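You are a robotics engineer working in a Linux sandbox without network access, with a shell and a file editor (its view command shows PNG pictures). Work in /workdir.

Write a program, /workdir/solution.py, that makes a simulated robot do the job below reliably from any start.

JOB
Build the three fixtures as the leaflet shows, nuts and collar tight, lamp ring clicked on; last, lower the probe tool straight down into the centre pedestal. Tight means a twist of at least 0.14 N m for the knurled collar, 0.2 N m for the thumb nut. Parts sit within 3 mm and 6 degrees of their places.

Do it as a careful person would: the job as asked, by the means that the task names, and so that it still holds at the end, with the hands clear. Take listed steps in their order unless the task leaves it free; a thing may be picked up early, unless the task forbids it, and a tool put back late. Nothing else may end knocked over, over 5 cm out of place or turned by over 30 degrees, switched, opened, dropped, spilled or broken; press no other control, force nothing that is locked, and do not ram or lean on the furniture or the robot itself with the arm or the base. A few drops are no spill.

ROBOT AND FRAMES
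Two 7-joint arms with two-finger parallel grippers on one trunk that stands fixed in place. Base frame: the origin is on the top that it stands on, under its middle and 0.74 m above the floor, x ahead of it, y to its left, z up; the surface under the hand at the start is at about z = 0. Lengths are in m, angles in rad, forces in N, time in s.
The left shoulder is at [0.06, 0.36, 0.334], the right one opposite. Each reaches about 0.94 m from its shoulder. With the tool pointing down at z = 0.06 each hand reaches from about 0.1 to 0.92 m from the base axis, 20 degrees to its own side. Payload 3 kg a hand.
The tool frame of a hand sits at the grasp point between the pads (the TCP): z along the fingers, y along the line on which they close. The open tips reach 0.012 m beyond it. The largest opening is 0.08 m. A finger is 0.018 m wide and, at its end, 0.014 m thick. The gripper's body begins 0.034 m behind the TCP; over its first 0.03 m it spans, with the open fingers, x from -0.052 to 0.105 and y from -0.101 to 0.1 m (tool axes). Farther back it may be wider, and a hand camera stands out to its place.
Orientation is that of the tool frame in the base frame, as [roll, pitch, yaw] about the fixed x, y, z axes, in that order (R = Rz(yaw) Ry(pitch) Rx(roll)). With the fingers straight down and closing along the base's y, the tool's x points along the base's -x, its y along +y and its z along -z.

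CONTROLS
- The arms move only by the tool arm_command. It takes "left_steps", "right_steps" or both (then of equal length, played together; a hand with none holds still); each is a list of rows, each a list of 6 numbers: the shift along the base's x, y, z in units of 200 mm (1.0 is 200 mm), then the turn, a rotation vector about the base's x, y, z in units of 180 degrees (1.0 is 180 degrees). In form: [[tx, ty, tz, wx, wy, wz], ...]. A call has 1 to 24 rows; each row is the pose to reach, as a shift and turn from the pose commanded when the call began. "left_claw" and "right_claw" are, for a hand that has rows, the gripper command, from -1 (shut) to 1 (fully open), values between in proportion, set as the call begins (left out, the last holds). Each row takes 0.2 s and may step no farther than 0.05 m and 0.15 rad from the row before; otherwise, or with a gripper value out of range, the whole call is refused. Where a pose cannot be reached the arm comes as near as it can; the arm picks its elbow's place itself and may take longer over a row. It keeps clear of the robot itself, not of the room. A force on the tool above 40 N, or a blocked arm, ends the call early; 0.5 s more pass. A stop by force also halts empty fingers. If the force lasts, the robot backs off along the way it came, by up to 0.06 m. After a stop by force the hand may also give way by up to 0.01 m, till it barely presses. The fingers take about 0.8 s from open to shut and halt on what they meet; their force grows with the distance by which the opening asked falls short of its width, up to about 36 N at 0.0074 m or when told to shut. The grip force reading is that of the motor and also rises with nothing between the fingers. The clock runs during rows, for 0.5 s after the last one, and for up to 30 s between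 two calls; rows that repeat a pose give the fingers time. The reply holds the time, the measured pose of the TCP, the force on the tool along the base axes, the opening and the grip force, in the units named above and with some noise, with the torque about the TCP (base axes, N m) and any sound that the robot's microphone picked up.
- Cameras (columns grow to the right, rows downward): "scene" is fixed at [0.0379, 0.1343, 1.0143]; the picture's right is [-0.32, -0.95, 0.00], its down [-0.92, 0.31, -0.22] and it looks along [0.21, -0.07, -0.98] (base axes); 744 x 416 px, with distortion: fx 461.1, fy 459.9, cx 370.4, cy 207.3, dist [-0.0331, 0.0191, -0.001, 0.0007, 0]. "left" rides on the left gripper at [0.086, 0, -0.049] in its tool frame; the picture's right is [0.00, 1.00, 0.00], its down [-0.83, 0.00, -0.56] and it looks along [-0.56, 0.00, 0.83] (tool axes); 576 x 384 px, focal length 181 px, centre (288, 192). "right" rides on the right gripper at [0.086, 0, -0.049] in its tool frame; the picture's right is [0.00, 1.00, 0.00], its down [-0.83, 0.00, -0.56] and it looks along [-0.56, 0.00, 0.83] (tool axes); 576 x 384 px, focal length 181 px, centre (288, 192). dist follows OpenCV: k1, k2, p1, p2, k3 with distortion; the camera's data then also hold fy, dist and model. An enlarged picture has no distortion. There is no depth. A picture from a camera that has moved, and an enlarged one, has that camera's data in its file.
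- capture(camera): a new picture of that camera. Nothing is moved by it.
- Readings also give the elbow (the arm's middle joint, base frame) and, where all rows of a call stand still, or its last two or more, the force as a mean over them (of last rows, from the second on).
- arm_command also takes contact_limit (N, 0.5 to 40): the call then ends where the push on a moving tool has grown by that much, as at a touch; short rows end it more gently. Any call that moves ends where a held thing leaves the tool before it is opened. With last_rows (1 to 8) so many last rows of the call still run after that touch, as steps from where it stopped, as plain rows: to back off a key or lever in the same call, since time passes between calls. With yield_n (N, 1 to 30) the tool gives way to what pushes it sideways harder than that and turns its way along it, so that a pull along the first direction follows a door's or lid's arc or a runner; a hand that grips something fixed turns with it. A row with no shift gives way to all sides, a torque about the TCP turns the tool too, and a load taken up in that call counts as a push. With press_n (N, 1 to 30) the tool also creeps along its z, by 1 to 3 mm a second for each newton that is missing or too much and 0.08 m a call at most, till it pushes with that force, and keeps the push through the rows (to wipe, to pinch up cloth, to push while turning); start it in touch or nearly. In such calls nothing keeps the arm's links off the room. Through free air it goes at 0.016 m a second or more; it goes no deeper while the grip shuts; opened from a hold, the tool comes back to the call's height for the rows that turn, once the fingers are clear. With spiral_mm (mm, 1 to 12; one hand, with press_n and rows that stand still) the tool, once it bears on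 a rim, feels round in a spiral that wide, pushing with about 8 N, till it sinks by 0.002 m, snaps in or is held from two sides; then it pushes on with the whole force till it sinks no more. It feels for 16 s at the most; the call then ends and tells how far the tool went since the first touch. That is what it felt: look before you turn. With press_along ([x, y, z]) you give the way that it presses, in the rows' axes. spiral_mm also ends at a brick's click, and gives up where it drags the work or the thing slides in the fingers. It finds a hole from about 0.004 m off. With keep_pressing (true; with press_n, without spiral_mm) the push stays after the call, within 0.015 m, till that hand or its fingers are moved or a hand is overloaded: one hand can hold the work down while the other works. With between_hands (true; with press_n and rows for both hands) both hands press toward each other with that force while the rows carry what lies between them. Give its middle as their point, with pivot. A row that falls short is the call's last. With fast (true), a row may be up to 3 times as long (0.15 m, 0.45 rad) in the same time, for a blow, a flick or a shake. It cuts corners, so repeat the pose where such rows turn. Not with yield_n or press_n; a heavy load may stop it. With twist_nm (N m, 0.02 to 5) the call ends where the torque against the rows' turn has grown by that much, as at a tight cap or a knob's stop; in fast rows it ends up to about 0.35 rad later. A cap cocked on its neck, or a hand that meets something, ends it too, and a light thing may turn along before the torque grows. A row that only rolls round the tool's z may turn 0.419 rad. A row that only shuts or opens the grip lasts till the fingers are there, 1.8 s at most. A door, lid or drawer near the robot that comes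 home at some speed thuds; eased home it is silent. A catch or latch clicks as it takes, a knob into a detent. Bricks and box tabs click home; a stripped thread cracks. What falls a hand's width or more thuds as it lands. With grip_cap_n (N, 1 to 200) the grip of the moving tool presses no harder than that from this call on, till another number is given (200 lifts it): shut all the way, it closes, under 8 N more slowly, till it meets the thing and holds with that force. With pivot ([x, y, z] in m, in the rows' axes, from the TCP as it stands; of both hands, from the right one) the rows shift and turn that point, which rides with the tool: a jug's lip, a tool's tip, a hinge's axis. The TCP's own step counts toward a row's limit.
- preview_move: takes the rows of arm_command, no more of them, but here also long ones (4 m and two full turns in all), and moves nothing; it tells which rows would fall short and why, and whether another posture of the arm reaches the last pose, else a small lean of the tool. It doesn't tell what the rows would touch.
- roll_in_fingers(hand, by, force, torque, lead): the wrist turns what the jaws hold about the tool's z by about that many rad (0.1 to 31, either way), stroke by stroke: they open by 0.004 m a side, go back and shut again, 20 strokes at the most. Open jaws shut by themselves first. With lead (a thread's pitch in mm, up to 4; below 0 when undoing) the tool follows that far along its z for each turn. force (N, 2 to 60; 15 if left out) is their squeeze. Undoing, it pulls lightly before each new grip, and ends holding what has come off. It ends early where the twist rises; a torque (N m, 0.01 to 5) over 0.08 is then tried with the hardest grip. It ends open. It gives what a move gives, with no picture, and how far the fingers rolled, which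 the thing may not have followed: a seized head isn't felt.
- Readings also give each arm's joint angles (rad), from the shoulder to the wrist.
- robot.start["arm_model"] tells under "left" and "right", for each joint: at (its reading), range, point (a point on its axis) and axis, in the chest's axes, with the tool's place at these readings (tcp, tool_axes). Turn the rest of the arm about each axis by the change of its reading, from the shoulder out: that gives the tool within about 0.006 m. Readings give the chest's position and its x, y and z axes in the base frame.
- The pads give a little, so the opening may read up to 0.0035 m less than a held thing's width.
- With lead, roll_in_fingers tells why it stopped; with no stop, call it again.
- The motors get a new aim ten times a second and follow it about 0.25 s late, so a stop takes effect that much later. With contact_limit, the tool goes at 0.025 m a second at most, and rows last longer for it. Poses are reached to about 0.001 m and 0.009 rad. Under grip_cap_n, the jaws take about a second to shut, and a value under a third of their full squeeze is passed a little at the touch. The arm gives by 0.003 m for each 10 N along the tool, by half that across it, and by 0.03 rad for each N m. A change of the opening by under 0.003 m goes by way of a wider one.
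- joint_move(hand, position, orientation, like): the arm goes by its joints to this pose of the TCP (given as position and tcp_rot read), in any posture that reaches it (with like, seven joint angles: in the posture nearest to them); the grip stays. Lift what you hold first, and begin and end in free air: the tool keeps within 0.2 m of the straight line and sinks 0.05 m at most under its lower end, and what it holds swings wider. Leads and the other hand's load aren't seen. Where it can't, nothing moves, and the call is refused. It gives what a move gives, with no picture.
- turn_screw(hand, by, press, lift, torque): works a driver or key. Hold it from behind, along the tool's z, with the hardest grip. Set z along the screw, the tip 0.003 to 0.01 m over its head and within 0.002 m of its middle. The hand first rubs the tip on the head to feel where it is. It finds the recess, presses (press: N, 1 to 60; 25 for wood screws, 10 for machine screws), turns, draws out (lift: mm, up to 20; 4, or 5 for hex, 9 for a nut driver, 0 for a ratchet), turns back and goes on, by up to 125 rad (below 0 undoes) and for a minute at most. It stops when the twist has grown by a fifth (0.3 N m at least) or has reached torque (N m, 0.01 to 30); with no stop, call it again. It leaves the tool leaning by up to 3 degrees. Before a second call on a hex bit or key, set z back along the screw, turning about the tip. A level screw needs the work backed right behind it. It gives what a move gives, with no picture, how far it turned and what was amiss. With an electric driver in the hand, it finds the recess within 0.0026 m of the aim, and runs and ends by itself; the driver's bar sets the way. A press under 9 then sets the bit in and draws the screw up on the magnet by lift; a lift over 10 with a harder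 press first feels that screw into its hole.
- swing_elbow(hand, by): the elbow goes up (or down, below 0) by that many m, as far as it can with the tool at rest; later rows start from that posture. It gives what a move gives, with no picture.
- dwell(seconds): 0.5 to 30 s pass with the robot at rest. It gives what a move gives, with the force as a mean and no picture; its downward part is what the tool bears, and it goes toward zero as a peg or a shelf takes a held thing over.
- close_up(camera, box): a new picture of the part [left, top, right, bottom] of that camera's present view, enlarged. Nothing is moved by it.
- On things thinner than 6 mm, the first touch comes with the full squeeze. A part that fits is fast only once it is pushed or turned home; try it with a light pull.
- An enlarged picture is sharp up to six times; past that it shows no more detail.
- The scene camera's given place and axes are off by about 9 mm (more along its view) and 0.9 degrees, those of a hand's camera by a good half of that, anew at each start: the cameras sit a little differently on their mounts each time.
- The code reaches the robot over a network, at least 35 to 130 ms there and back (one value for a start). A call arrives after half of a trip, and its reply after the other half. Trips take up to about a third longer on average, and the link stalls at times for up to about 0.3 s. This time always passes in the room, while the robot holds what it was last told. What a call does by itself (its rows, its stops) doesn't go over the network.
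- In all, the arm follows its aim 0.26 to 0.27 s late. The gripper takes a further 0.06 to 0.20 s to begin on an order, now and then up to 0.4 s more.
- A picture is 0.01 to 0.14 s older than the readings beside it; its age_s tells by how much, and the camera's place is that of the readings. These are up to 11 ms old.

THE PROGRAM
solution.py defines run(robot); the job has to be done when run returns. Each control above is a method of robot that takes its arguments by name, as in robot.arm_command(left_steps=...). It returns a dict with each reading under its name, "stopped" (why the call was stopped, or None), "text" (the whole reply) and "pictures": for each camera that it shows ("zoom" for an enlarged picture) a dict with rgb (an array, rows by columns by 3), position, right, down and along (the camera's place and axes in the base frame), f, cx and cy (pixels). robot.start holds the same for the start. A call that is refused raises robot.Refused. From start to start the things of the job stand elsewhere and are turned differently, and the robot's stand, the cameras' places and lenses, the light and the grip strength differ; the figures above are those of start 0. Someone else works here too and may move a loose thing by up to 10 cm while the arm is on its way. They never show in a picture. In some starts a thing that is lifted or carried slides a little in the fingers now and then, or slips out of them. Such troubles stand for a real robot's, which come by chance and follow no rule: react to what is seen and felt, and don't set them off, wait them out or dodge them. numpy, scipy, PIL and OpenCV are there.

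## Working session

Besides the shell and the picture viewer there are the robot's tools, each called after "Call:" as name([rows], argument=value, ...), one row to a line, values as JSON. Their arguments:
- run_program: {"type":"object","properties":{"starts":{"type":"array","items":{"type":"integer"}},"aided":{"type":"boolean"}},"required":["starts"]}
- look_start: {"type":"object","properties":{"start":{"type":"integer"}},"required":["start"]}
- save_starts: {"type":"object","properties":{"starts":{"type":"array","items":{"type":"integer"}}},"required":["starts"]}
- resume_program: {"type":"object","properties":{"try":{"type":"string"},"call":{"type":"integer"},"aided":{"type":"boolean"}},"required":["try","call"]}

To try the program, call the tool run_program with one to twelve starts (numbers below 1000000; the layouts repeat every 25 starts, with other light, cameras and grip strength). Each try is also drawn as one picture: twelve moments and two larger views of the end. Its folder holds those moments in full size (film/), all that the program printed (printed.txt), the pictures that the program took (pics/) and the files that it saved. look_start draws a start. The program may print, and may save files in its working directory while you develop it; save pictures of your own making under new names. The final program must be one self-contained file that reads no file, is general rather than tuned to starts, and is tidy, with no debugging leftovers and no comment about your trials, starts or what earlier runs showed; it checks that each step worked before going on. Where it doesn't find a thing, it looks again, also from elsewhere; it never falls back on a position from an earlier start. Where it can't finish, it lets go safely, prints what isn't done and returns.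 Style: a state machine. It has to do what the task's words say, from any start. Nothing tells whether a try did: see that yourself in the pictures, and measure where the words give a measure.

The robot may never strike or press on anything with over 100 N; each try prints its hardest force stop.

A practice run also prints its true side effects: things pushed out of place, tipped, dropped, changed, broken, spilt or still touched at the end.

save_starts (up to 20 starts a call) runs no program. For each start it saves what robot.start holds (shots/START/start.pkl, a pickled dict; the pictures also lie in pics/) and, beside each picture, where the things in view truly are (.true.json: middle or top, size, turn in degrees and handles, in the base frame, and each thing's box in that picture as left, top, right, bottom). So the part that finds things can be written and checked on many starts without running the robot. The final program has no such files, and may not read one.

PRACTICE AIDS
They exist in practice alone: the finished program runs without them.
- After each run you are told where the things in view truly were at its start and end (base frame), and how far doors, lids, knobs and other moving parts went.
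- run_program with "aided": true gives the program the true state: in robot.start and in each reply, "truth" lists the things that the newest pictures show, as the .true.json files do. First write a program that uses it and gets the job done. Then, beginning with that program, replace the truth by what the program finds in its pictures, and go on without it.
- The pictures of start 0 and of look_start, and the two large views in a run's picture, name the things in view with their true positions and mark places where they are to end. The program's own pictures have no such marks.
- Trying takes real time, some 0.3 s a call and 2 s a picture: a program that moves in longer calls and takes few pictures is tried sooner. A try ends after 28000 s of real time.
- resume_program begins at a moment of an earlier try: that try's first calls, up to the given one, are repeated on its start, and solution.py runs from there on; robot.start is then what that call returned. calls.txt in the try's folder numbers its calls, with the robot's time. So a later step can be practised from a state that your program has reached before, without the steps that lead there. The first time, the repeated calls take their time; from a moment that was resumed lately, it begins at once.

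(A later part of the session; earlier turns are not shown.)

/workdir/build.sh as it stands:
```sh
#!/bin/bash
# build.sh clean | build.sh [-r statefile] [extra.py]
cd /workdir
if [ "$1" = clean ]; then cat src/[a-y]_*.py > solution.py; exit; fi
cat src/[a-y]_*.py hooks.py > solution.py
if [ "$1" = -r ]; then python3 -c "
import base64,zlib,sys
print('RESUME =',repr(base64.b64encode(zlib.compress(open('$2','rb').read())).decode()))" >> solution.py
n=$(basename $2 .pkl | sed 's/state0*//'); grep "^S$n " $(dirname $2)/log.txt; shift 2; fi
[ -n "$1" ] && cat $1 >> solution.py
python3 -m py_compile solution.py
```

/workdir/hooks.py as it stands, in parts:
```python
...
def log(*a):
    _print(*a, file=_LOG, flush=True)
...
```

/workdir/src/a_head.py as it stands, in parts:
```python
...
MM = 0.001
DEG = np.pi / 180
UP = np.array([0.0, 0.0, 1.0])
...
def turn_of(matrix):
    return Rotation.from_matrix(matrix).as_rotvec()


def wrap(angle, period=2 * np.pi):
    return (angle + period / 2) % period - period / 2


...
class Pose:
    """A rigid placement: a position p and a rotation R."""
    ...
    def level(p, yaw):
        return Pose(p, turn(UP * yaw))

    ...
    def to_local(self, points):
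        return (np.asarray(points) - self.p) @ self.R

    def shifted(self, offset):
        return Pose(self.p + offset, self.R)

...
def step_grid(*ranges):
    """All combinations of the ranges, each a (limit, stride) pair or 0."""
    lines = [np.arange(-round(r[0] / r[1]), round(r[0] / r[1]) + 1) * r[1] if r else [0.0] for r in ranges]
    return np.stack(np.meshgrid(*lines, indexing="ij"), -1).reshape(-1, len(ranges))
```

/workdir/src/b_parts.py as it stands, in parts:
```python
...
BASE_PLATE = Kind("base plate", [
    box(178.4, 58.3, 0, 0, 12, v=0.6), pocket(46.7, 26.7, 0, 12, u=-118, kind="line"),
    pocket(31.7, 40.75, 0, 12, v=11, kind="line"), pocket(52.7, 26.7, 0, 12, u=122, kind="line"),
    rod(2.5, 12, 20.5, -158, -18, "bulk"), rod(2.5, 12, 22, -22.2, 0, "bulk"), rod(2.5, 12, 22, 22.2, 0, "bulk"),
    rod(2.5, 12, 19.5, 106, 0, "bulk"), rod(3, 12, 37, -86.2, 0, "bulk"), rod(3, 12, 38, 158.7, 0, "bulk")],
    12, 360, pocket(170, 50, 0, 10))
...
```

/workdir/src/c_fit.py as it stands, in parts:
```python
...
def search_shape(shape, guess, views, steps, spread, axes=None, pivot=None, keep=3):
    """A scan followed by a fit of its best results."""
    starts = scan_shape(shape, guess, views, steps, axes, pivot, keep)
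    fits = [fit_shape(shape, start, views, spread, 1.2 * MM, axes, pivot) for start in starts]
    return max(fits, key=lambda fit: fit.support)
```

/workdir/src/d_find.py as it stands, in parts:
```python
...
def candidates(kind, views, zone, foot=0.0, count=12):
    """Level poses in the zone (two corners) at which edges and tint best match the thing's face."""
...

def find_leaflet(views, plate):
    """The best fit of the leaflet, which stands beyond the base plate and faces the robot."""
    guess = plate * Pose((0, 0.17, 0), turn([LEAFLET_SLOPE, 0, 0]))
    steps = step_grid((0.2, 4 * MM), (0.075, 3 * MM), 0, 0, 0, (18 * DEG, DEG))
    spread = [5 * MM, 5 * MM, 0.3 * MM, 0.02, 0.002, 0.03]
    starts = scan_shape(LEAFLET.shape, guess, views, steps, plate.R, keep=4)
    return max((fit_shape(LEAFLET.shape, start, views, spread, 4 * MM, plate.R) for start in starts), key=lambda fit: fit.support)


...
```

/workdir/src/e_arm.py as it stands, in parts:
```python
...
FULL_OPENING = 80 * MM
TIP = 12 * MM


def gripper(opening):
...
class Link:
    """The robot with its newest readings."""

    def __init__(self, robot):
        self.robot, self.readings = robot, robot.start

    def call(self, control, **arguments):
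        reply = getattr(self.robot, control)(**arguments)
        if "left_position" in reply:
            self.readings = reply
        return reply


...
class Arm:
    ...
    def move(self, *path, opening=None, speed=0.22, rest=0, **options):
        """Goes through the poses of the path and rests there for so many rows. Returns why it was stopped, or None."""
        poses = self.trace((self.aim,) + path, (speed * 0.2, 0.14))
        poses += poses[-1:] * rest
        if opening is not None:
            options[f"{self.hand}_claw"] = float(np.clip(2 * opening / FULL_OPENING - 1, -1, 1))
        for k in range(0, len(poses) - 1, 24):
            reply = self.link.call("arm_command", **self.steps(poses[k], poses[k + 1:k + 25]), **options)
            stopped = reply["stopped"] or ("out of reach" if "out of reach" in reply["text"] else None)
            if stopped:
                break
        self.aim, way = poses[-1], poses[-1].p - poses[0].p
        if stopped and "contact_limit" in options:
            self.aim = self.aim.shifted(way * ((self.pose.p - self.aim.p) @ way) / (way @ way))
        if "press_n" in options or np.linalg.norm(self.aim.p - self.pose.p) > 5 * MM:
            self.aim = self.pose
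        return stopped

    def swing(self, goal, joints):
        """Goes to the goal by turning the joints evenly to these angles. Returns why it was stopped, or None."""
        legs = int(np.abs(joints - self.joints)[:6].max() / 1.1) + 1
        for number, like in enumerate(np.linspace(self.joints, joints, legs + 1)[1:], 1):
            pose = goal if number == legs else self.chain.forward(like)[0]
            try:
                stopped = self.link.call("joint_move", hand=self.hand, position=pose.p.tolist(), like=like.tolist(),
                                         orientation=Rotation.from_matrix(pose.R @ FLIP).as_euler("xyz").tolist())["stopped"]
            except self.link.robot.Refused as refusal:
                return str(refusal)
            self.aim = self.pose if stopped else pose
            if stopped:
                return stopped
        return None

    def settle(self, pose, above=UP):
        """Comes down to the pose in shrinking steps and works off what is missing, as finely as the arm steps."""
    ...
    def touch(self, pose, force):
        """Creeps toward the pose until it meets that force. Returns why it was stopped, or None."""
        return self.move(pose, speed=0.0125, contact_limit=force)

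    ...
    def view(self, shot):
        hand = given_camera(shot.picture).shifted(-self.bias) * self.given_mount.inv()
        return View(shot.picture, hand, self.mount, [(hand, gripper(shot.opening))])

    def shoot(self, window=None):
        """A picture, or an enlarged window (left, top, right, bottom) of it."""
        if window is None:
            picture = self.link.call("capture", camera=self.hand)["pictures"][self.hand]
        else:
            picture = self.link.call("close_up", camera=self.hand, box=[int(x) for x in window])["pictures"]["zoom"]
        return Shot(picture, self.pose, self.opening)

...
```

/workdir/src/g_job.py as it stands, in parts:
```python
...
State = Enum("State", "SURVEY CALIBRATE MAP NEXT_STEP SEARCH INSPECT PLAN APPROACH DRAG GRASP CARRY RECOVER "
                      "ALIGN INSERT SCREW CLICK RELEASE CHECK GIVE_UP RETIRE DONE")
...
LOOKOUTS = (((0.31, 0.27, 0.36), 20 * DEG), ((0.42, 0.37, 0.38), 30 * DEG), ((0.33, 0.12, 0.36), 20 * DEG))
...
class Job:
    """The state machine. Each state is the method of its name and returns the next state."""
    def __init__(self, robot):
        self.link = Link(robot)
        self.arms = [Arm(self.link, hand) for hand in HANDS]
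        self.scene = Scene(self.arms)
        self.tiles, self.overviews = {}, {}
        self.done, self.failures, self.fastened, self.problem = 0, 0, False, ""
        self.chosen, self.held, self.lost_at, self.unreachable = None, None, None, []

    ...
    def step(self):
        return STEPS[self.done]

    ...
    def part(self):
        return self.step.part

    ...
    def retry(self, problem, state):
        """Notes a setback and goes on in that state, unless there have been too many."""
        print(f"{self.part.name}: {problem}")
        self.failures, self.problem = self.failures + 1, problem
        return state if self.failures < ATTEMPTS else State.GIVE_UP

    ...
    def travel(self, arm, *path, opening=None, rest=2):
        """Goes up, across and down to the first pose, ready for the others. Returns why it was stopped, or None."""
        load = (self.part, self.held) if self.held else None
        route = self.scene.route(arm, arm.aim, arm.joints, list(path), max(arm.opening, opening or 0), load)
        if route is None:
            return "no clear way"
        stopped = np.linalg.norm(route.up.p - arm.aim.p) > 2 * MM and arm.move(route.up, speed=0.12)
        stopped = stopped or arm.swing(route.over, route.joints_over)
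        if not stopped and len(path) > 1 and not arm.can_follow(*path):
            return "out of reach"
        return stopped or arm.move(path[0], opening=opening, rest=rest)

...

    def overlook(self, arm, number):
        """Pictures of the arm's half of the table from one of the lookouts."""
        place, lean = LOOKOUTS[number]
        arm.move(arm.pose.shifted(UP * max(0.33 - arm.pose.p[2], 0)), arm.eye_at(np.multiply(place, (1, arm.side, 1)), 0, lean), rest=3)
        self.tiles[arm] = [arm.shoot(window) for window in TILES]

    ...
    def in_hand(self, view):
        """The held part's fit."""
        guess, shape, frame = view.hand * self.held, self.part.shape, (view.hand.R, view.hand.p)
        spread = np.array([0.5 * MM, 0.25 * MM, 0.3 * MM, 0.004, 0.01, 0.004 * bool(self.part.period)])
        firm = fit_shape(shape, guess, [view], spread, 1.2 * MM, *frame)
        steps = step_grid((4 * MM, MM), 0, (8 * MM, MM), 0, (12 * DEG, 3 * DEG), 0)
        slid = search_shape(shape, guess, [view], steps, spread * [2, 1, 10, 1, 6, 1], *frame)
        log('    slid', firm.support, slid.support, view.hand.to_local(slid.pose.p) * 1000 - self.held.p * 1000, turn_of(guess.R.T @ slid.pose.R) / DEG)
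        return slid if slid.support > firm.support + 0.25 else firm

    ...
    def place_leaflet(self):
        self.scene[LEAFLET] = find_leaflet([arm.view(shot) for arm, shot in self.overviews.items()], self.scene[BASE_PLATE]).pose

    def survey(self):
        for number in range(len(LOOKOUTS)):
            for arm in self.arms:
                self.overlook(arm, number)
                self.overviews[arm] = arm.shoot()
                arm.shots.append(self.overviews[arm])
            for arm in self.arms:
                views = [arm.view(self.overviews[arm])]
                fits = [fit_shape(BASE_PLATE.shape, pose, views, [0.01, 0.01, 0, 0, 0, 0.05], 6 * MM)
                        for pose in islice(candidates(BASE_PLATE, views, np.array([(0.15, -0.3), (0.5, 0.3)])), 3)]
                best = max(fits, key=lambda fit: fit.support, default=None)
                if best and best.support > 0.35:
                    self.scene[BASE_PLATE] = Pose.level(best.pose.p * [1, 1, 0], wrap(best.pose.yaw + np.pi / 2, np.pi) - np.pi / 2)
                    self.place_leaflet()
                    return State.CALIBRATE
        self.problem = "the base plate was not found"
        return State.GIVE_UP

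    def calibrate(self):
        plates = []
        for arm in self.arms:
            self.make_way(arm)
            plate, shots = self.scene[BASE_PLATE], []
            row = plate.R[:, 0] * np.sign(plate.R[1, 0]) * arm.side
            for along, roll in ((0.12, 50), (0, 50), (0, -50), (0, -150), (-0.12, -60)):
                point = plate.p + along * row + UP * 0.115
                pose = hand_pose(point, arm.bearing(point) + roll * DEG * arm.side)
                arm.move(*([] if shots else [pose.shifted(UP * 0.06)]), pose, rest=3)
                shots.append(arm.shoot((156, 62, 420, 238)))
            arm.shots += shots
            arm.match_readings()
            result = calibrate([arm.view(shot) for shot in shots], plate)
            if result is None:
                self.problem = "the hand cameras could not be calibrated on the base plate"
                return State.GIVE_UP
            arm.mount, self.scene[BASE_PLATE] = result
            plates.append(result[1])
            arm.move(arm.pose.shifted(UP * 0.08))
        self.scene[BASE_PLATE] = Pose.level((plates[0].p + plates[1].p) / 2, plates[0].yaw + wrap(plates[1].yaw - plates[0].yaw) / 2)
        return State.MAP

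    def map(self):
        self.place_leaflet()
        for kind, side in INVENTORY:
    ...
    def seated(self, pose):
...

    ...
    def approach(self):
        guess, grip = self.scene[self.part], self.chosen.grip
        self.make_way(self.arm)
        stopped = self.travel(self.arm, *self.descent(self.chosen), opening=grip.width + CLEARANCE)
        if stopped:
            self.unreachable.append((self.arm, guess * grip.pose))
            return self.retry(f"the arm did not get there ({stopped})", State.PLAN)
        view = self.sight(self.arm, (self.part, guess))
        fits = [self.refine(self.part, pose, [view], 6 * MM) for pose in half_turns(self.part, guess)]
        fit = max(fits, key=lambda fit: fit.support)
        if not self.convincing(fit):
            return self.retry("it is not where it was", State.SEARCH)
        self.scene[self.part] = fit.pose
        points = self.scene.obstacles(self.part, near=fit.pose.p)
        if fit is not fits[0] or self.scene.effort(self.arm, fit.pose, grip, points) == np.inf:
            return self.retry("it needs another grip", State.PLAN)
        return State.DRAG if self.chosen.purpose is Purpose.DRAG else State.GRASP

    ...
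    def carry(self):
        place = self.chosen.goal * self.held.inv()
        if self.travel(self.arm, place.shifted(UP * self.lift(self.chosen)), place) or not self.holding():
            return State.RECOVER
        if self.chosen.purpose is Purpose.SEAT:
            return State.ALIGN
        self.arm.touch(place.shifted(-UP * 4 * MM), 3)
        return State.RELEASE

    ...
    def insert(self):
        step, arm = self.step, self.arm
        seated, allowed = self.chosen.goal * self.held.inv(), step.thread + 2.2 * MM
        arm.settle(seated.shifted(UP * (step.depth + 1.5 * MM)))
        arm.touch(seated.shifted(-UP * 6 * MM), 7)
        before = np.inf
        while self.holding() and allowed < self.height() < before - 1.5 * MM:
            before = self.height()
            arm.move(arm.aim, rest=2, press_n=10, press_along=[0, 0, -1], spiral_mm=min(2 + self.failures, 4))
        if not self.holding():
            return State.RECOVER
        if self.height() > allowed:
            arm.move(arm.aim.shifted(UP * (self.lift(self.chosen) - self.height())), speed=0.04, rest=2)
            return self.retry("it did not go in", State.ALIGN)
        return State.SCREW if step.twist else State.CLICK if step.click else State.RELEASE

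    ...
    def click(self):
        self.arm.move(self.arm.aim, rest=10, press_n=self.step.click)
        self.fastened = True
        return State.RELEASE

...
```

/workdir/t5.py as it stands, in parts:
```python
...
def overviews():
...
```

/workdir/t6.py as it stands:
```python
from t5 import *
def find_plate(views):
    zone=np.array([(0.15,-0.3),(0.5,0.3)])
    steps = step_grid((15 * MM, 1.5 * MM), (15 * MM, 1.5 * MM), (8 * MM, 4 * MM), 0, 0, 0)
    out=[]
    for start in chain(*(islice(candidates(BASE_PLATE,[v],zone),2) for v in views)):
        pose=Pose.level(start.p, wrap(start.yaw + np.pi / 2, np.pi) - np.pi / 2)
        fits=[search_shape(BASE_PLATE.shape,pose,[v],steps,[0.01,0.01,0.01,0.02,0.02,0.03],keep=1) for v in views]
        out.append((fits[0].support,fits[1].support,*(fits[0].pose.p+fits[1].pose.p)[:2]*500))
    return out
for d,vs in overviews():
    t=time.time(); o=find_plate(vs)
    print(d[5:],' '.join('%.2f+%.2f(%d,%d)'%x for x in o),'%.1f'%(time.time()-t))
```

```bash
cd /workdir && python3 - <<'E'
import re
def sub(f,a,b):
    s=open(f).read(); assert s.count(a)==1,(f,a,s.count(a)); open(f,'w').write(s.replace(a,b))
g='src/g_job.py'
s=open(g).read()
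i=s.index("    def survey(self):"); j=s.index("    def calibrate(self):")
s=s[:i]+'''    def survey(self):
        """Looks over the table from the next lookout, to find the base plate and the leaflet."""
        lookout = next(self.lookouts, None)
        if lookout is None:
            self.problem = "the base plate was not made out"
            return State.GIVE_UP
        for arm in self.arms:
            self.overlook(arm, *lookout)
            self.overviews[arm] = arm.shoot()
            arm.shots.append(self.overviews[arm])
        plate = find_plate([arm.view(shot) for arm, shot in self.overviews.items()])
        if plate is None:
            return State.SURVEY
        self.scene[BASE_PLATE] = plate
        self.place_leaflet()
        return State.CALIBRATE

'''+s[j:]
open(g,'w').write(s)
sub(g,'''            if result is None:
                self.problem = "the hand cameras could not be calibrated on the base plate"
                return State.GIVE_UP
            arm.mount, self.scene[BASE_PLATE] = result
            plates.append(result[1])
            arm.move(arm.pose.shifted(UP * 0.08))
''','''            arm.move(arm.pose.shifted(UP * 0.08))
            if result is None:
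                return State.SURVEY
            arm.mount, self.scene[BASE_PLATE] = result
            plates.append(result[1])
''')
sub(g,'''    def overlook(self, arm, number):
        """Pictures of the arm's half of the table from one of the lookouts."""
        place, lean = LOOKOUTS[number]
''','''    def overlook(self, arm, place, lean):
        """Pictures of the arm's half of the table from one of the lookouts."""
''')
sub(g,"        self.tiles, self.overviews = {}, {}\n","        self.lookouts, self.tiles, self.overviews = iter(LOOKOUTS), {}, {}\n")
sub(g,"        log('    slid', firm.support, slid.support, view.hand.to_local(slid.pose.p) * 1000 - self.held.p * 1000, turn_of(guess.R.T @ slid.pose.R) / DEG)\n","")
sub(g,"self.arm.touch(place.shifted(-UP * 4 * MM), 3)","self.arm.touch(place.shifted(-UP * MM), 3)")
sub(g,'''            self.unreachable.append((self.arm, guess * grip.pose))
            return self.retry(f"the arm did not get there ({stopped})", State.PLAN)
''','''            self.unreachable.append((self.arm, guess * grip.pose))
            return State.PLAN if stopped == NO_WAY else self.retry(f"the arm did not get there ({stopped})", State.PLAN)
''')
sub(g,'return "no clear way"','return NO_WAY')
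sub(g,'''            return "out of reach"
        return stopped or''','''            return NO_WAY
        return stopped or''')
sub(g,'''        self.arm.move(self.arm.aim, rest=10, press_n=self.step.click)
        self.fastened = True
''','''        """Presses on the part, unless it has already been heard to snap on."""
        if "snap" not in self.link.heard:
            self.arm.move(self.arm.aim, rest=10, press_n=self.step.click, press_along=[0, 0, -1])
        self.fastened = "snap" in self.link.heard
''')
sub(g,'''        arm.settle(seated.shifted(UP * (step.depth + 1.5 * MM)))
''','''        arm.settle(seated.shifted(UP * (step.depth + 1.5 * MM)))
        self.link.heard = ""
''')
e='src/e_arm.py'
sub(e,'''        self.robot, self.readings = robot, robot.start
''','''        self.robot, self.readings, self.heard = robot, robot.start, ""
''')
sub(e,'''            self.readings = reply
''','''            self.readings = reply
        self.heard += "".join(line for line in reply["text"].splitlines() if line.startswith("heard"))
''')
sub(e,'''    """The robot with its newest readings."""''','''    """The robot with its newest readings and the sounds that it has heard."""''')
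sub(e,'''            except self.link.robot.Refused as refusal:
                return str(refusal)
''','''            except self.link.robot.Refused:
                return NO_WAY
''')
sub(e,'''TIP = 12 * MM
''','''TIP = 12 * MM
NO_WAY = "there is no way there"
''')
sub(e,'''("out of reach" if "out of reach" in reply["text"] else None)''','''(NO_WAY if "out of reach" in reply["text"] else None)''')
sub('src/d_find.py','''def find_leaflet(''','''def find_plate(views):
    """The level pose of the base plate, if all the views agree on it, or None."""
    steps = step_grid((15 * MM, 1.5 * MM), (15 * MM, 1.5 * MM), (8 * MM, 4 * MM), 0, 0, 0)
    zone = np.array([(0.15, -0.3), (0.5, 0.3)])
    for start in chain(*(islice(candidates(BASE_PLATE, [view], zone), 3) for view in views)):
        pose = Pose.level(start.p, wrap(start.yaw + np.pi / 2, np.pi) - np.pi / 2)
        fits = [search_shape(BASE_PLATE.shape, pose, [view], steps, [0.01, 0.01, 0.01, 0.02, 0.02, 0.03], keep=1) for view in views]
        if np.mean([fit.support for fit in fits]) > 0.54:
            return Pose.level(np.mean([fit.pose.p for fit in fits], 0) * [1, 1, 0], np.mean([fit.pose.yaw for fit in fits]))
    return None


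def find_leaflet(''')
E
grep -n "heard" runs/028_start3/calls.txt | head -3; grep -h "heard" runs/*/log.txt | grep -o "heard: [a-z ]*" | sort | uniq -c
cat >> hooks.py <<'E'
_ih = Job.in_hand
def _in_hand(self, view):
    r = _ih(self, view)
    guess, shape, frame = view.hand * self.held, self.part.shape, (view.hand.R, view.hand.p)
    spread = np.array([0.5 * MM, 0.25 * MM, 0.3 * MM, 0.004, 0.01, 0.004 * bool(self.part.period)])
    slid = search_shape(shape, guess, [view], step_grid((4 * MM, MM), 0, (8 * MM, MM), 0, (12 * DEG, 3 * DEG), 0), spread * [2, 1, 10, 1, 6, 1], *frame)
    log('    slid %.2f %.2f' % (r.support, slid.support), view.hand.to_local(slid.pose.p) * 1000 - self.held.p * 1000, turn_of(guess.R.T @ slid.pose.R) / DEG)
    return r
Job.in_hand = _in_hand
E
./build.sh && echo ok
```

```text
      1 heard: snap 
ok
```

Call:
run_program(starts=[0,1,2,5,6,7])

```text
start 0: the program ran to its end; ended at 408 s after 267 calls; force stops 1, the hardest at 40 N; side effects: none; picture: runs/029_start0/film.png
truly, at the start (base frame, m): rotary base middle [0.23, 0.202, 0.009], turned -80.0 degrees; steel plate middle [0.339, 0.216, 0.014], turned -91.0 degrees; chrome barrel middle [0.405, 0.288, 0.022], turned -90.0 degrees; blue ring middle [0.186, 0.322, 0.005], turned -59.0 degrees; brass core middle [0.405, 0.246, 0.02], turned -90.0 degrees; trial key tool middle [0.405, -0.325, 0.056], turned -90.0 degrees; pedestal block middle [0.22, -0.321, 0.02], turned -108.0 degrees; green cell middle [0.383, 0.415, 0.013], turned -109.0 degrees; spring contact middle [0.405, 0.204, 0.024], turned -90.0 degrees; pedestal barrel middle [0.405, 0.162, 0.035], turned -90.0 degrees; trial probe tool middle [0.405, -0.269, 0.047], turned -90.0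 degrees; nest base middle [0.134, -0.187, 0.006], turned -132.0 degrees; reader housing middle [0.326, -0.348, 0.007], turned -85.0 degrees; trial stylus tool middle [0.405, -0.381, 0.047], turned -90.0 degrees; knurled collar middle [0.312, 0.304, 0.007], turned -84.0 degrees; lamp ring middle [0.323, 0.413, 0.005], turned -75.0 degrees
truly, at the end (base frame, m): rotary base middle [0.31, 0.068, 0.021], turned -90.0 degrees; steel plate middle [0.339, 0.216, 0.014], turned -91.0 degrees; chrome barrel middle [0.405, 0.288, 0.022], turned -90.0 degrees; blue ring middle [0.186, 0.322, 0.005], turned -59.0 degrees; brass core middle [0.405, 0.246, 0.02], turned -90.0 degrees; trial key tool middle [0.405, -0.325, 0.056], turned -90.0 degrees; pedestal block middle [0.321, -0.05, 0.032], turned -90.0 degrees; green cell middle [0.383, 0.415, 0.013], turned -109.0 degrees; spring contact middle [0.405, 0.204, 0.024], turned -90.0 degrees; pedestal barrel middle [0.405, 0.162, 0.035], turned -90.0 degrees; trial probe tool middle [0.405, -0.269, 0.047], turned -90.0 degrees; nest base middle [0.31, -0.172, 0.018], turned -90.0 degrees; reader housing middle [0.326, -0.348, 0.007], turned -85.0 degrees; trial stylus tool middle [0.405, -0.381, 0.047], turned -90.0 degrees; knurled collar middle [0.312, 0.304, 0.007], turned -84.0 degrees; lamp ring middle [0.323, 0.413, 0.005], turned -75.0 degrees
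first thumb nut: it slipped out of the fingers
first thumb nut: the fingers did not close on it
first thumb nut: the fingers did not close on it
first thumb nut: the fingers did not close on it
first thumb nut: the fingers did not close on it
first thumb nut: the fingers did not close on it
first thumb nut: the fingers did not close on it
first thumb nut: the fingers did not close on it
first thumb nut: the fingers did not close on it
first thumb nut: the fingers did not close on it
Stopped at the first thumb nut: the fingers did not close on it.
Not done: first thumb nut, second thumb nut, chrome barrel, steel plate, brass core, blue ring, spring contact, green cell, pedestal barrel, knurled collar, lamp ring, reader housing, key tool, stylus tool, probe tool

start 1: the program ran to its end; ended at 827 s after 314 calls; force stops 2, the hardest at 40 N; side effects: none; picture: runs/029_start1/film.png
truly, at the start (base frame, m): rotary base middle [0.2, 0.075, 0.009], turned -86.0 degrees; steel plate middle [0.261, 0.228, 0.003], turned -75.0 degrees; chrome barrel middle [0.405, 0.288, 0.022], turned -90.0 degrees; blue ring middle [0.2, 0.283, 0.005], turned -67.0 degrees; brass core middle [0.405, 0.246, 0.02], turned -90.0 degrees; trial key tool middle [0.405, -0.325, 0.056], turned -90.0 degrees; pedestal block middle [0.208, -0.456, 0.02], turned -70.0 degrees; green cell middle [0.377, 0.412, 0.013], turned -116.0 degrees; spring contact middle [0.405, 0.204, 0.024], turned -90.0 degrees; pedestal barrel middle [0.405, 0.162, 0.035], turned -90.0 degrees; trial probe tool middle [0.405, -0.269, 0.047], turned -90.0 degrees; nest base middle [0.199, -0.245, 0.006], turned -55.0 degrees; reader housing middle [0.325, -0.344, 0.007], turned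 -95.0 degrees; trial stylus tool middle [0.405, -0.381, 0.047], turned -90.0 degrees; knurled collar middle [0.315, 0.307, 0.007], turned -80.0 degrees; lamp ring middle [0.386, 0.373, 0.005], turned -93.0 degrees
truly, at the end (base frame, m): rotary base middle [0.31, 0.068, 0.021], turned -90.0 degrees; steel plate middle [0.261, 0.228, 0.003], turned -75.0 degrees; chrome barrel middle [0.405, 0.288, 0.022], turned -90.0 degrees; blue ring middle [0.2, 0.283, 0.005], turned -67.0 degrees; brass core middle [0.405, 0.246, 0.02], turned -90.0 degrees; trial key tool middle [0.405, -0.325, 0.056], turned -90.0 degrees; pedestal block middle [0.321, -0.05, 0.032], turned -90.0 degrees; green cell middle [0.377, 0.412, 0.013], turned -116.0 degrees; spring contact middle [0.405, 0.204, 0.024], turned -90.0 degrees; pedestal barrel middle [0.405, 0.162, 0.035], turned -90.0 degrees; trial probe tool middle [0.405, -0.269, 0.047], turned -90.0 degrees; nest base middle [0.31, -0.172, 0.018], turned -90.0 degrees; reader housing middle [0.325, -0.344, 0.007], turned -95.0 degrees; trial stylus tool middle [0.405, -0.381, 0.047], turned -90.0 degrees; knurled collar middle [0.315, 0.307, 0.007], turned -80.0 degrees; lamp ring middle [0.386, 0.373, 0.005], turned -93.0 degrees
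pedestal block: the fingers met something on their way down
pedestal block: the fingers met something on their way down
first thumb nut: it is not firmly in its place
first thumb nut: it slipped out of the fingers
first thumb nut: it slipped out of the fingers
first thumb nut: it slipped out of the fingers
first thumb nut: it slipped out of the fingers
first thumb nut: it slipped out of the fingers
first thumb nut: it slipped out of the fingers
first thumb nut: it slipped out of the fingers
first thumb nut: the way was blocked
first thumb nut: it slipped out of the fingers
Stopped at the first thumb nut: it slipped out of the fingers.
Not done: first thumb nut, second thumb nut, chrome barrel, steel plate, brass core, blue ring, spring contact, green cell, pedestal barrel, knurled collar, lamp ring, reader housing, key tool, stylus tool, probe tool

start 2: the program ran to its end; ended at 769 s after 223 calls; force stops 0; side effects: none; picture: runs/029_start2/film.png
truly, at the start (base frame, m): rotary base middle [0.247, 0.206, 0.009], turned -106.0 degrees; steel plate middle [0.325, 0.174, 0.005], turned -91.0 degrees; chrome barrel middle [0.405, 0.288, 0.022], turned -90.0 degrees; blue ring middle [0.18, 0.302, 0.005], turned -79.0 degrees; brass core middle [0.405, 0.246, 0.02], turned -90.0 degrees; trial key tool middle [0.405, -0.325, 0.056], turned -90.0 degrees; pedestal block middle [0.218, -0.448, 0.02], turned -104.0 degrees; green cell middle [0.341, 0.338, 0.013], turned -102.0 degrees; spring contact middle [0.405, 0.204, 0.024], turned -90.0 degrees; pedestal barrel middle [0.405, 0.162, 0.035], turned -90.0 degrees; trial probe tool middle [0.405, -0.269, 0.047], turned -90.0 degrees; nest base middle [0.178, -0.261, 0.006],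 turned -69.0 degrees; reader housing middle [0.269, -0.313, 0.007], turned -67.0 degrees; trial stylus tool middle [0.405, -0.381, 0.047], turned -90.0 degrees; knurled collar middle [0.322, 0.292, 0.007], turned -110.0 degrees; lamp ring middle [0.256, 0.324, 0.005], turned -75.0 degrees
truly, at the end (base frame, m): rotary base middle [0.31, 0.068, 0.021], turned -90.0 degrees; steel plate middle [0.325, 0.174, 0.005], turned -91.0 degrees; chrome barrel middle [0.31, 0.082, 0.034], turned -90.0 degrees; blue ring middle [0.18, 0.302, 0.005], turned -79.0 degrees; brass core middle [0.405, 0.246, 0.02], turned -90.0 degrees; trial key tool middle [0.405, -0.325, 0.056], turned -90.0 degrees; pedestal block middle [0.321, -0.05, 0.032], turned -90.0 degrees; green cell middle [0.341, 0.338, 0.013], turned -102.0 degrees; spring contact middle [0.405, 0.204, 0.024], turned -90.0 degrees; pedestal barrel middle [0.405, 0.162, 0.035], turned -90.0 degrees; trial probe tool middle [0.405, -0.269, 0.047], turned -90.0 degrees; nest base middle [0.31, -0.172, 0.018], turned -90.0 degrees; reader housing middle [0.269, -0.313, 0.007], turned -67.0 degrees; trial stylus tool middle [0.405, -0.381, 0.047], turned -90.0 degrees; knurled collar middle [0.322, 0.292, 0.007], turned -110.0 degrees; lamp ring middle [0.256, 0.324, 0.005], turned -75.0 degrees
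Stopped at the steel plate: there is no way to grip it.
Not done: steel plate, brass core, blue ring, spring contact, green cell, pedestal barrel, knurled collar, lamp ring, reader housing, key tool, stylus tool, probe tool

start 5: the program ran to its end; ended at 677 s after 271 calls; force stops 3, the hardest at 40 N; side effects: none; picture: runs/029_start5/film.png
truly, at the start (base frame, m): rotary base middle [0.251, 0.222, 0.009], turned -98.0 degrees; steel plate middle [0.326, 0.18, 0.009], turned -56.0 degrees; chrome barrel middle [0.405, 0.288, 0.022], turned -90.0 degrees; blue ring middle [0.181, 0.248, 0.005], turned -110.0 degrees; brass core middle [0.405, 0.246, 0.02], turned -90.0 degrees; trial key tool middle [0.405, -0.325, 0.056], turned -90.0 degrees; pedestal block middle [0.315, -0.455, 0.02], turned -116.0 degrees; green cell middle [0.297, 0.307, 0.013], turned -64.0 degrees; spring contact middle [0.405, 0.204, 0.024], turned -90.0 degrees; pedestal barrel middle [0.405, 0.162, 0.035], turned -90.0 degrees; trial probe tool middle [0.405, -0.269, 0.047], turned -90.0 degrees; nest base middle [0.181, -0.207, 0.006], turned -82.0 degrees; reader housing middle [0.296, -0.298, 0.007], turned -102.0 degrees; trial stylus tool middle [0.405, -0.381, 0.047], turned -90.0 degrees; knurled collar middle [0.339, 0.34, 0.007], turned -97.0 degrees; lamp ring middle [0.305, 0.419, 0.005], turned -95.0 degrees
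truly, at the end (base frame, m): rotary base middle [0.31, 0.068, 0.021], turned -90.0 degrees; steel plate middle [0.326, 0.18, 0.009], turned -56.0 degrees; chrome barrel middle [0.405, 0.288, 0.022], turned -90.0 degrees; blue ring middle [0.181, 0.248, 0.005], turned -110.0 degrees; brass core middle [0.405, 0.246, 0.02], turned -90.0 degrees; trial key tool middle [0.405, -0.325, 0.056], turned -90.0 degrees; pedestal block middle [0.321, -0.05, 0.032], turned -90.0 degrees; green cell middle [0.297, 0.307, 0.013], turned -64.0 degrees; spring contact middle [0.405, 0.204, 0.024], turned -90.0 degrees; pedestal barrel middle [0.405, 0.162, 0.035], turned -90.0 degrees; trial probe tool middle [0.405, -0.269, 0.047], turned -90.0 degrees; nest base middle [0.31, -0.172, 0.018], turned -90.0 degrees; reader housing middle [0.296, -0.298, 0.007], turned -102.0 degrees; trial stylus tool middle [0.405, -0.381, 0.047], turned -90.0 degrees; knurled collar middle [0.339, 0.34, 0.007], turned -97.0 degrees; lamp ring middle [0.305, 0.419, 0.005], turned -95.0 degrees
first thumb nut: it is not firmly in its place
first thumb nut: it slipped out of the fingers
first thumb nut: it slipped out of the fingers
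first thumb nut: it slipped out of the fingers
first thumb nut: it slipped out of the fingers
first thumb nut: it slipped out of the fingers
first thumb nut: it slipped out of the fingers
first thumb nut: it slipped out of the fingers
first thumb nut: the way was blocked
first thumb nut: it slipped out of the fingers
Stopped at the first thumb nut: it slipped out of the fingers.
Not done: first thumb nut, second thumb nut, chrome barrel, steel plate, brass core, blue ring, spring contact, green cell, pedestal barrel, knurled collar, lamp ring, reader housing, key tool, stylus tool, probe tool

start 6: the program ran to its end; ended at 984 s after 395 calls; force stops 0; side effects: none; picture: runs/029_start6/film.png
truly, at the start (base frame, m): rotary base middle [0.225, 0.217, 0.009], turned -88.0 degrees; steel plate middle [0.313, 0.253, 0.004], turned -88.0 degrees; chrome barrel middle [0.405, 0.288, 0.022], turned -90.0 degrees; blue ring middle [0.16, 0.289, 0.005], turned -98.0 degrees; brass core middle [0.405, 0.246, 0.02], turned -90.0 degrees; trial key tool middle [0.405, -0.325, 0.056], turned -90.0 degrees; pedestal block middle [0.267, -0.447, 0.02], turned -103.0 degrees; green cell middle [0.289, 0.409, 0.013], turned -95.0 degrees; spring contact middle [0.405, 0.204, 0.024], turned -90.0 degrees; pedestal barrel middle [0.405, 0.162, 0.035], turned -90.0 degrees; trial probe tool middle [0.405, -0.269, 0.047], turned -90.0 degrees; nest base middle [0.205, -0.29, 0.006], turned -70.0 degrees; reader housing middle [0.328, -0.347, 0.007], turned -74.0 degrees; trial stylus tool middle [0.405, -0.381, 0.047], turned -90.0 degrees; knurled collar middle [0.348, 0.326, 0.007], turned -96.0 degrees; lamp ring middle [0.352, 0.387, 0.005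], turned -118.0 degrees
truly, at the end (base frame, m): rotary base middle [0.31, 0.068, 0.021], turned -90.0 degrees; steel plate middle [0.31, 0.081, 0.027], turned -90.0 degrees; chrome barrel middle [0.31, 0.081, 0.034], turned -89.0 degrees; blue ring middle [0.16, 0.289, 0.005], turned -98.0 degrees; brass core middle [0.31, 0.081, 0.045], turned -94.0 degrees; trial key tool middle [0.405, -0.325, 0.056], turned -90.0 degrees; pedestal block middle [0.321, -0.05, 0.032], turned -90.0 degrees; green cell middle [0.289, 0.409, 0.013], turned -95.0 degrees; spring contact middle [0.405, 0.204, 0.024], turned -90.0 degrees; pedestal barrel middle [0.405, 0.162, 0.035], turned -90.0 degrees; trial probe tool middle [0.405, -0.269, 0.047], turned -90.0 degrees; nest base middle [0.31, -0.172, 0.018], turned -90.0 degrees; reader housing middle [0.328, -0.347, 0.007], turned -74.0 degrees; trial stylus tool middle [0.405, -0.381, 0.047], turned -90.0 degrees; knurled collar middle [0.348, 0.326, 0.007], turned -96.0 degrees; lamp ring middle [0.352, 0.387, 0.005], turned -118.0 degrees
nest base: it is not where it was left
steel plate: it is not where it was
steel plate: it is not where it was left
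blue ring: it needs another grip
blue ring: it needs another grip
blue ring: it needs another grip
blue ring: it needs another grip
blue ring: it needs another grip
blue ring: it needs another grip
blue ring: it needs another grip
blue ring: it needs another grip
blue ring: it needs another grip
blue ring: it needs another grip
Stopped at the blue ring: it needs another grip.
Not done: blue ring, spring contact, green cell, pedestal barrel, knurled collar, lamp ring, reader housing, key tool, stylus tool, probe tool

start 7: the program ran to its end; ended at 378 s after 157 calls; force stops 0; side effects: none; picture: runs/029_start7/film.png
truly, at the start (base frame, m): rotary base middle [0.267, 0.237, 0.009], turned -90.0 degrees; steel plate middle [0.347, 0.206, 0.011], turned -91.0 degrees; chrome barrel middle [0.405, 0.288, 0.022], turned -90.0 degrees; blue ring middle [0.144, 0.238, 0.005], turned -102.0 degrees; brass core middle [0.405, 0.246, 0.02], turned -90.0 degrees; trial key tool middle [0.405, -0.325, 0.056], turned -90.0 degrees; pedestal block middle [0.293, -0.416, 0.02], turned -111.0 degrees; green cell middle [0.311, 0.366, 0.013], turned -97.0 degrees; spring contact middle [0.405, 0.204, 0.024], turned -90.0 degrees; pedestal barrel middle [0.405, 0.162, 0.035], turned -90.0 degrees; trial probe tool middle [0.405, -0.269, 0.047], turned -90.0 degrees; nest base middle [0.185, -0.333, 0.006], turned -84.0 degrees; reader housing middle [0.319, -0.294, 0.007], turned -96.0 degrees; trial stylus tool middle [0.405, -0.381, 0.047], turned -90.0 degrees; knurled collar middle [0.322, 0.32, 0.007], turned -55.0 degrees; lamp ring middle [0.179, 0.384, 0.005], turned -117.0 degrees
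truly, at the end (base frame, m): rotary base middle [0.31, 0.068, 0.021], turned -90.0 degrees; steel plate middle [0.347, 0.206, 0.011], turned -91.0 degrees; chrome barrel middle [0.405, 0.288, 0.022], turned -90.0 degrees; blue ring middle [0.144, 0.238, 0.005], turned -102.0 degrees; brass core middle [0.405, 0.246, 0.02], turned -90.0 degrees; trial key tool middle [0.405, -0.325, 0.056], turned -90.0 degrees; pedestal block middle [0.321, -0.05, 0.032], turned -90.0 degrees; green cell middle [0.311, 0.366, 0.013], turned -97.0 degrees; spring contact middle [0.405, 0.204, 0.024], turned -90.0 degrees; pedestal barrel middle [0.405, 0.162, 0.035], turned -90.0 degrees; trial probe tool middle [0.405, -0.269, 0.047], turned -90.0 degrees; nest base middle [0.194, -0.311, 0.006], turned -78.0 degrees; reader housing middle [0.319, -0.294, 0.007], turned -96.0 degrees; trial stylus tool middle [0.405, -0.381, 0.047], turned -90.0 degrees; knurled collar middle [0.322, 0.32, 0.007], turned -55.0 degrees; lamp ring middle [0.179, 0.384, 0.005], turned -117.0 degrees
nest base: it is not where it was left
nest base: it needs another grip
nest base: it needs another grip
nest base: it needs another grip
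nest base: it needs another grip
nest base: it needs another grip
nest base: it needs another grip
nest base: it needs another grip
nest base: it needs another grip
nest base: it needs another grip
Stopped at the nest base: it needs another grip.
Not done: nest base, first thumb nut, second thumb nut, chrome barrel, steel plate, brass core, blue ring, spring contact, green cell, pedestal barrel, knurled collar, lamp ring, reader housing, key tool, stylus tool, probe tool
```

```bash
cd /workdir; cat > lq <<'E'
#!/bin/bash
# lq dir [from-pattern] [n] : compact log from the first line that matches
W=${W:-210} ./lg $1 | grep -vE "FIT.*sup (0.[89]|1)" | sed -E 's/grip \([^)]*\) //; s/stop row [0-9]+: //; s/([0-9]\.[0-9]{2})[0-9]{5,}/\1/g; s/the force on the tool passed its limit at 40 N.*/40N!/' | sed -n "/${2:-S}/,\$p" | head -${3:-40}
E
chmod +x lq; ./lq runs/029_start0 "APPROACH first" 16; echo; ./lq runs/029_start1 "APPROACH ped" 50
```

```text
S44 #116 APPROACH first thumb nut left w24 goal (309.8 36.1 24.0 y-30.0 t0.0) SEAT
  *#126 t244 l0 joint_move  -> (310.4 37.0 106.9 y-45.0 t0.5) o0.1 F[-0.8, 0.1, 0.4] stopped: the held thing left the tool
PRINT first thumb nut: it slipped out of the fingers
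S48 #127 SEARCH first thumb nut 
  FIT17 refine first thumb nut sup 0.00 n0 d=[-3. -3.  0.] (488.2 366.4 0.0 y0.1 t0.0)
  FIT18 refine first thumb nut sup 0.00 n0 d=[-3. -3.  0.] (488.2 366.4 0.0 y0.1 t0.0)
  FIT19 refine first thumb nut sup 0.00 n0 d=[-3. -3.  0.] (488.2 366.4 0.0 y0.1 t0.0)
  FIT20 refine first thumb nut sup 0.00 n0 d=[-3. -3.  0.] (488.2 366.4 0.0 y0.1 t0.0)
  FIT21 refine first thumb nut sup 0.00 n245 d=[0.75 1.5  0.  ] (492.0 370.9 0.0 y0.1 t0.0)
S50 #165 APPROACH first thumb nut left w24 goal (440.0 375.0 0.0 y20.1 t0.0) FETCH
  FIT22 refine first thumb nut sup 0.78 n206 d=[-1.78  0.47  0.01] (435.0 239.5 -0.1 y0.0 t0.0)
PRINT first thumb nut: the fingers did not close on it
S52 #174 APPROACH first thumb nut left w24 goal (440.0 375.0 0.0 y20.1 t0.0) FETCH
  FIT23 refine first thumb nut sup 0.75 n212 d=[ 3.18 -3.62 -0.02] (438.2 235.8 -0.1 y0.0 t0.0)
PRINT first thumb nut: the fingers did not close on it
S54 #183 APPROACH first thumb nut left w24 goal (440.0 375.0 0.0 y20.1 t0.0) FETCH

S16 #61 APPROACH pedestal block right w27 goal (390.0 -475.0 0.0 y-89.9 t0.0) FETCH
  FIT6 refine pedestal block sup 0.51 n337 d=[0.13 0.08 0.09] (208.6 -455.9 0.1 y110.7 t0.1)
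  *#73 t155 r13  {cl: 6} -> (197.6 -460.3 30.7 y-69.2 t39.9) o35.0 F[1.3, 1.0, 1.5] TOUCH
PRINT pedestal block: the fingers met something on their way down
S18 #74 APPROACH pedestal block right w27 goal (390.0 -475.0 0.0 y-89.9 t0.0) FETCH
  FIT8 refine pedestal block sup 0.51 n335 d=[-0.14  0.21  0.11] (208.5 -455.7 0.2 y110.3 t0.0)
  *#80 t164 r13  {cl: 6} -> (197.7 -461.0 30.9 y-69.7 t39.9) o34.8 F[-0.1, 0.7, 0.9] TOUCH
PRINT pedestal block: the fingers met something on their way down
S20 #81 APPROACH pedestal block right w27 goal (390.0 -475.0 0.0 y-89.9 t0.0) FETCH
  FIT10 refine pedestal block sup 0.52 n336 d=[-0.19  0.26  0.09] (208.2 -455.5 0.2 y110.2 t0.0)
  *#93 t181 r6  {cl: 3} -> (378.4 -475.1 31.0 y-90.0 t40.0) o27.3 F[0.7, 0.7, 0.3] TOUCH
S23 #93 RELEASE pedestal block height -0.08
S26 #96 APPROACH pedestal block right w27 goal (320.9 -49.9 12.0 y-89.9 t0.0) SEAT
  FIT13 refine pedestal block sup 0.49 n418 d=[-0.09  0.03  0.2 ] (391.3 -475.1 0.2 y89.6 t0.1)
    slid 0.85 0.86 [-0.09  0.07 -0.26] [ 0.01 -0.53  0.03]
  *#112 t211 r7  {cl: 7} -> (310.5 -51.1 50.7 y90.0 t0.5) o27.3 F[-1.7, 0.8, -0.4] TOUCH
  *#113 t229 r3  {press_n: 10, press_along: [0, 0, -1], spiral_mm: 4} -> (309.7 -50.5 42.2 y90.1 t0.3) o27.3 F[4.7, -3.8, 6.9] the right: [-0.0006, 0.0006, -0.0002]
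S31 #113 RELEASE pedestal block height -0.08
S36 #116 APPROACH nest base right w-8 goal (192.4 -204.9 0.1 y-54.5 t0.0) DRAG
  FIT17 refine nest base sup 0.64 n266 d=[ 0.09  0.   -0.15] (199.3 -244.4 -0.1 y125.4 t0.0)
S37 #120 DRAG nest base 
  *#124 t253 r4  {cl: 3} -> (200.6 -243.3 23.6 y39.6 t35.1) o0.1 F[0.9, -0.4, 0.8] TOUCH
  *#125 t255 r7  {press_n: 5, press_along: [0, 0, -1]} -> (193.1 -204.4 23.6 y39.7 t35.1) o0.1 F[0.8, -1.6, 7.5] 
S40 #127 APPROACH nest base left w52 goal (310.1 -172.0 11.7 y-89.9 t0.0) SEAT
  FIT20 refine nest base sup 0.67 n298 d=[ 0.29 -0.52 -0.31] (193.0 -208.4 -0.4 y125.3 t0.4)
    slid 0.94 0.96 [ 0.86 -0.03 -0.61] [-0.   -0.04  0.02]
  *#148 t292 l14  {cl: 7} -> (310.2 -137.1 24.9 y-90.0 t0.3) o51.3 F[-0.9, -0.6, 0.1] TOUCH
S45 #148 RELEASE nest base height 0.03
S50 #151 APPROACH first thumb nut left w24 goal (309.8 36.2 24.0 y-29.9 t0.0) SEAT
    slid 0.94 0.96 [ 0.52 -0.04 -0.49] [ 0.08  0.2  -0.  ]
  *#167 t319 l9  {cl: 7} -> (309.5 36.4 53.9 y-44.9 t0.4) o23.3 F[-0.3, -0.7, -0.3] TOUCH
  *#168 t383 l0 roll_in_fingers {by: 31, force: 20, torque: 0.3, lead: 1.0} -> (309.9 35.8 51.9 y74.2 t0.2) o37.4 F[0.0, 0.9, -0.6] fingers rolled: 19.897 | strokes: 7
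  *#169 t445 l0 roll_in_fingers {by: 31, force: 20, torque: 0.3, lead: 1.0} -> (310.0 36.1 50.6 y73.6 t0.5) o37.4 F[0.0, -0.7, -0.5] fingers rolled: 15.708 | strokes: 6
  *#170 t509 l0 roll_in_fingers {by: 31, force: 20, torque: 0.3, lead: 1.0} -> (309.3 37.6 51.8 y73.5 t0.4) o37.0 F[0.1, 0.3, 0.1] fingers rolled: 15.708 | strokes: 6
  *#171 t573 l0 roll_in_fingers {by: 31, force: 20, torque: 0.3, lead: 1.0} -> (310.7 35.0 51.5 y73.3 t0.8) o37.9 F[-0.2, 0.2, 0.1] fingers rolled: 15.708 | strokes: 6
  *#172 t636 l0 roll_in_fingers {by: 31, force: 20, torque: 0.3, lead: 1.0} -> (310.3 36.9 51.6 y73.0 t0.4) o38.1 F[-0.5, 0.1, -0.7] fingers rolled: 15.708 | strokes: 6
S56 #172 RELEASE first thumb nut height 3.94
PRINT first thumb nut: it is not firmly in its place
S58 #175 INSPECT first thumb nut 
S60 #187 APPROACH first thumb nut left w24 goal (309.8 36.2 24.0 y-29.9 t0.0) SEAT
  *#199 t684 l2   -> (310.2 34.9 79.4 y-44.5 t0.1) o0.0 F[0.4, 0.5, 0.4] the held thing left the tool
PRINT first thumb nut: it slipped out of the fingers
S64 #200 SEARCH first thumb nut 
S66 #206 APPROACH first thumb nut left w24 goal (309.8 36.2 24.0 y-29.9 t0.0) SEAT
  *#215 t704 l2   -> (308.3 36.6 80.6 y-59.8 t0.1) o0.0 F[-0.9, -0.1, 0.4] the held thing left the tool
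PRINT first thumb nut: it slipped out of the fingers
S70 #216 SEARCH first thumb nut 
S72 #222 APPROACH first thumb nut left w24 goal (309.8 36.2 24.0 y-29.9 t0.0) SEAT
  *#230 t723 l2   -> (310.8 36.6 78.6 y-59.8 t0.1) o0.1 F[0.6, -0.1, -0.4] the held thing left the tool
PRINT first thumb nut: it slipped out of the fingers
```

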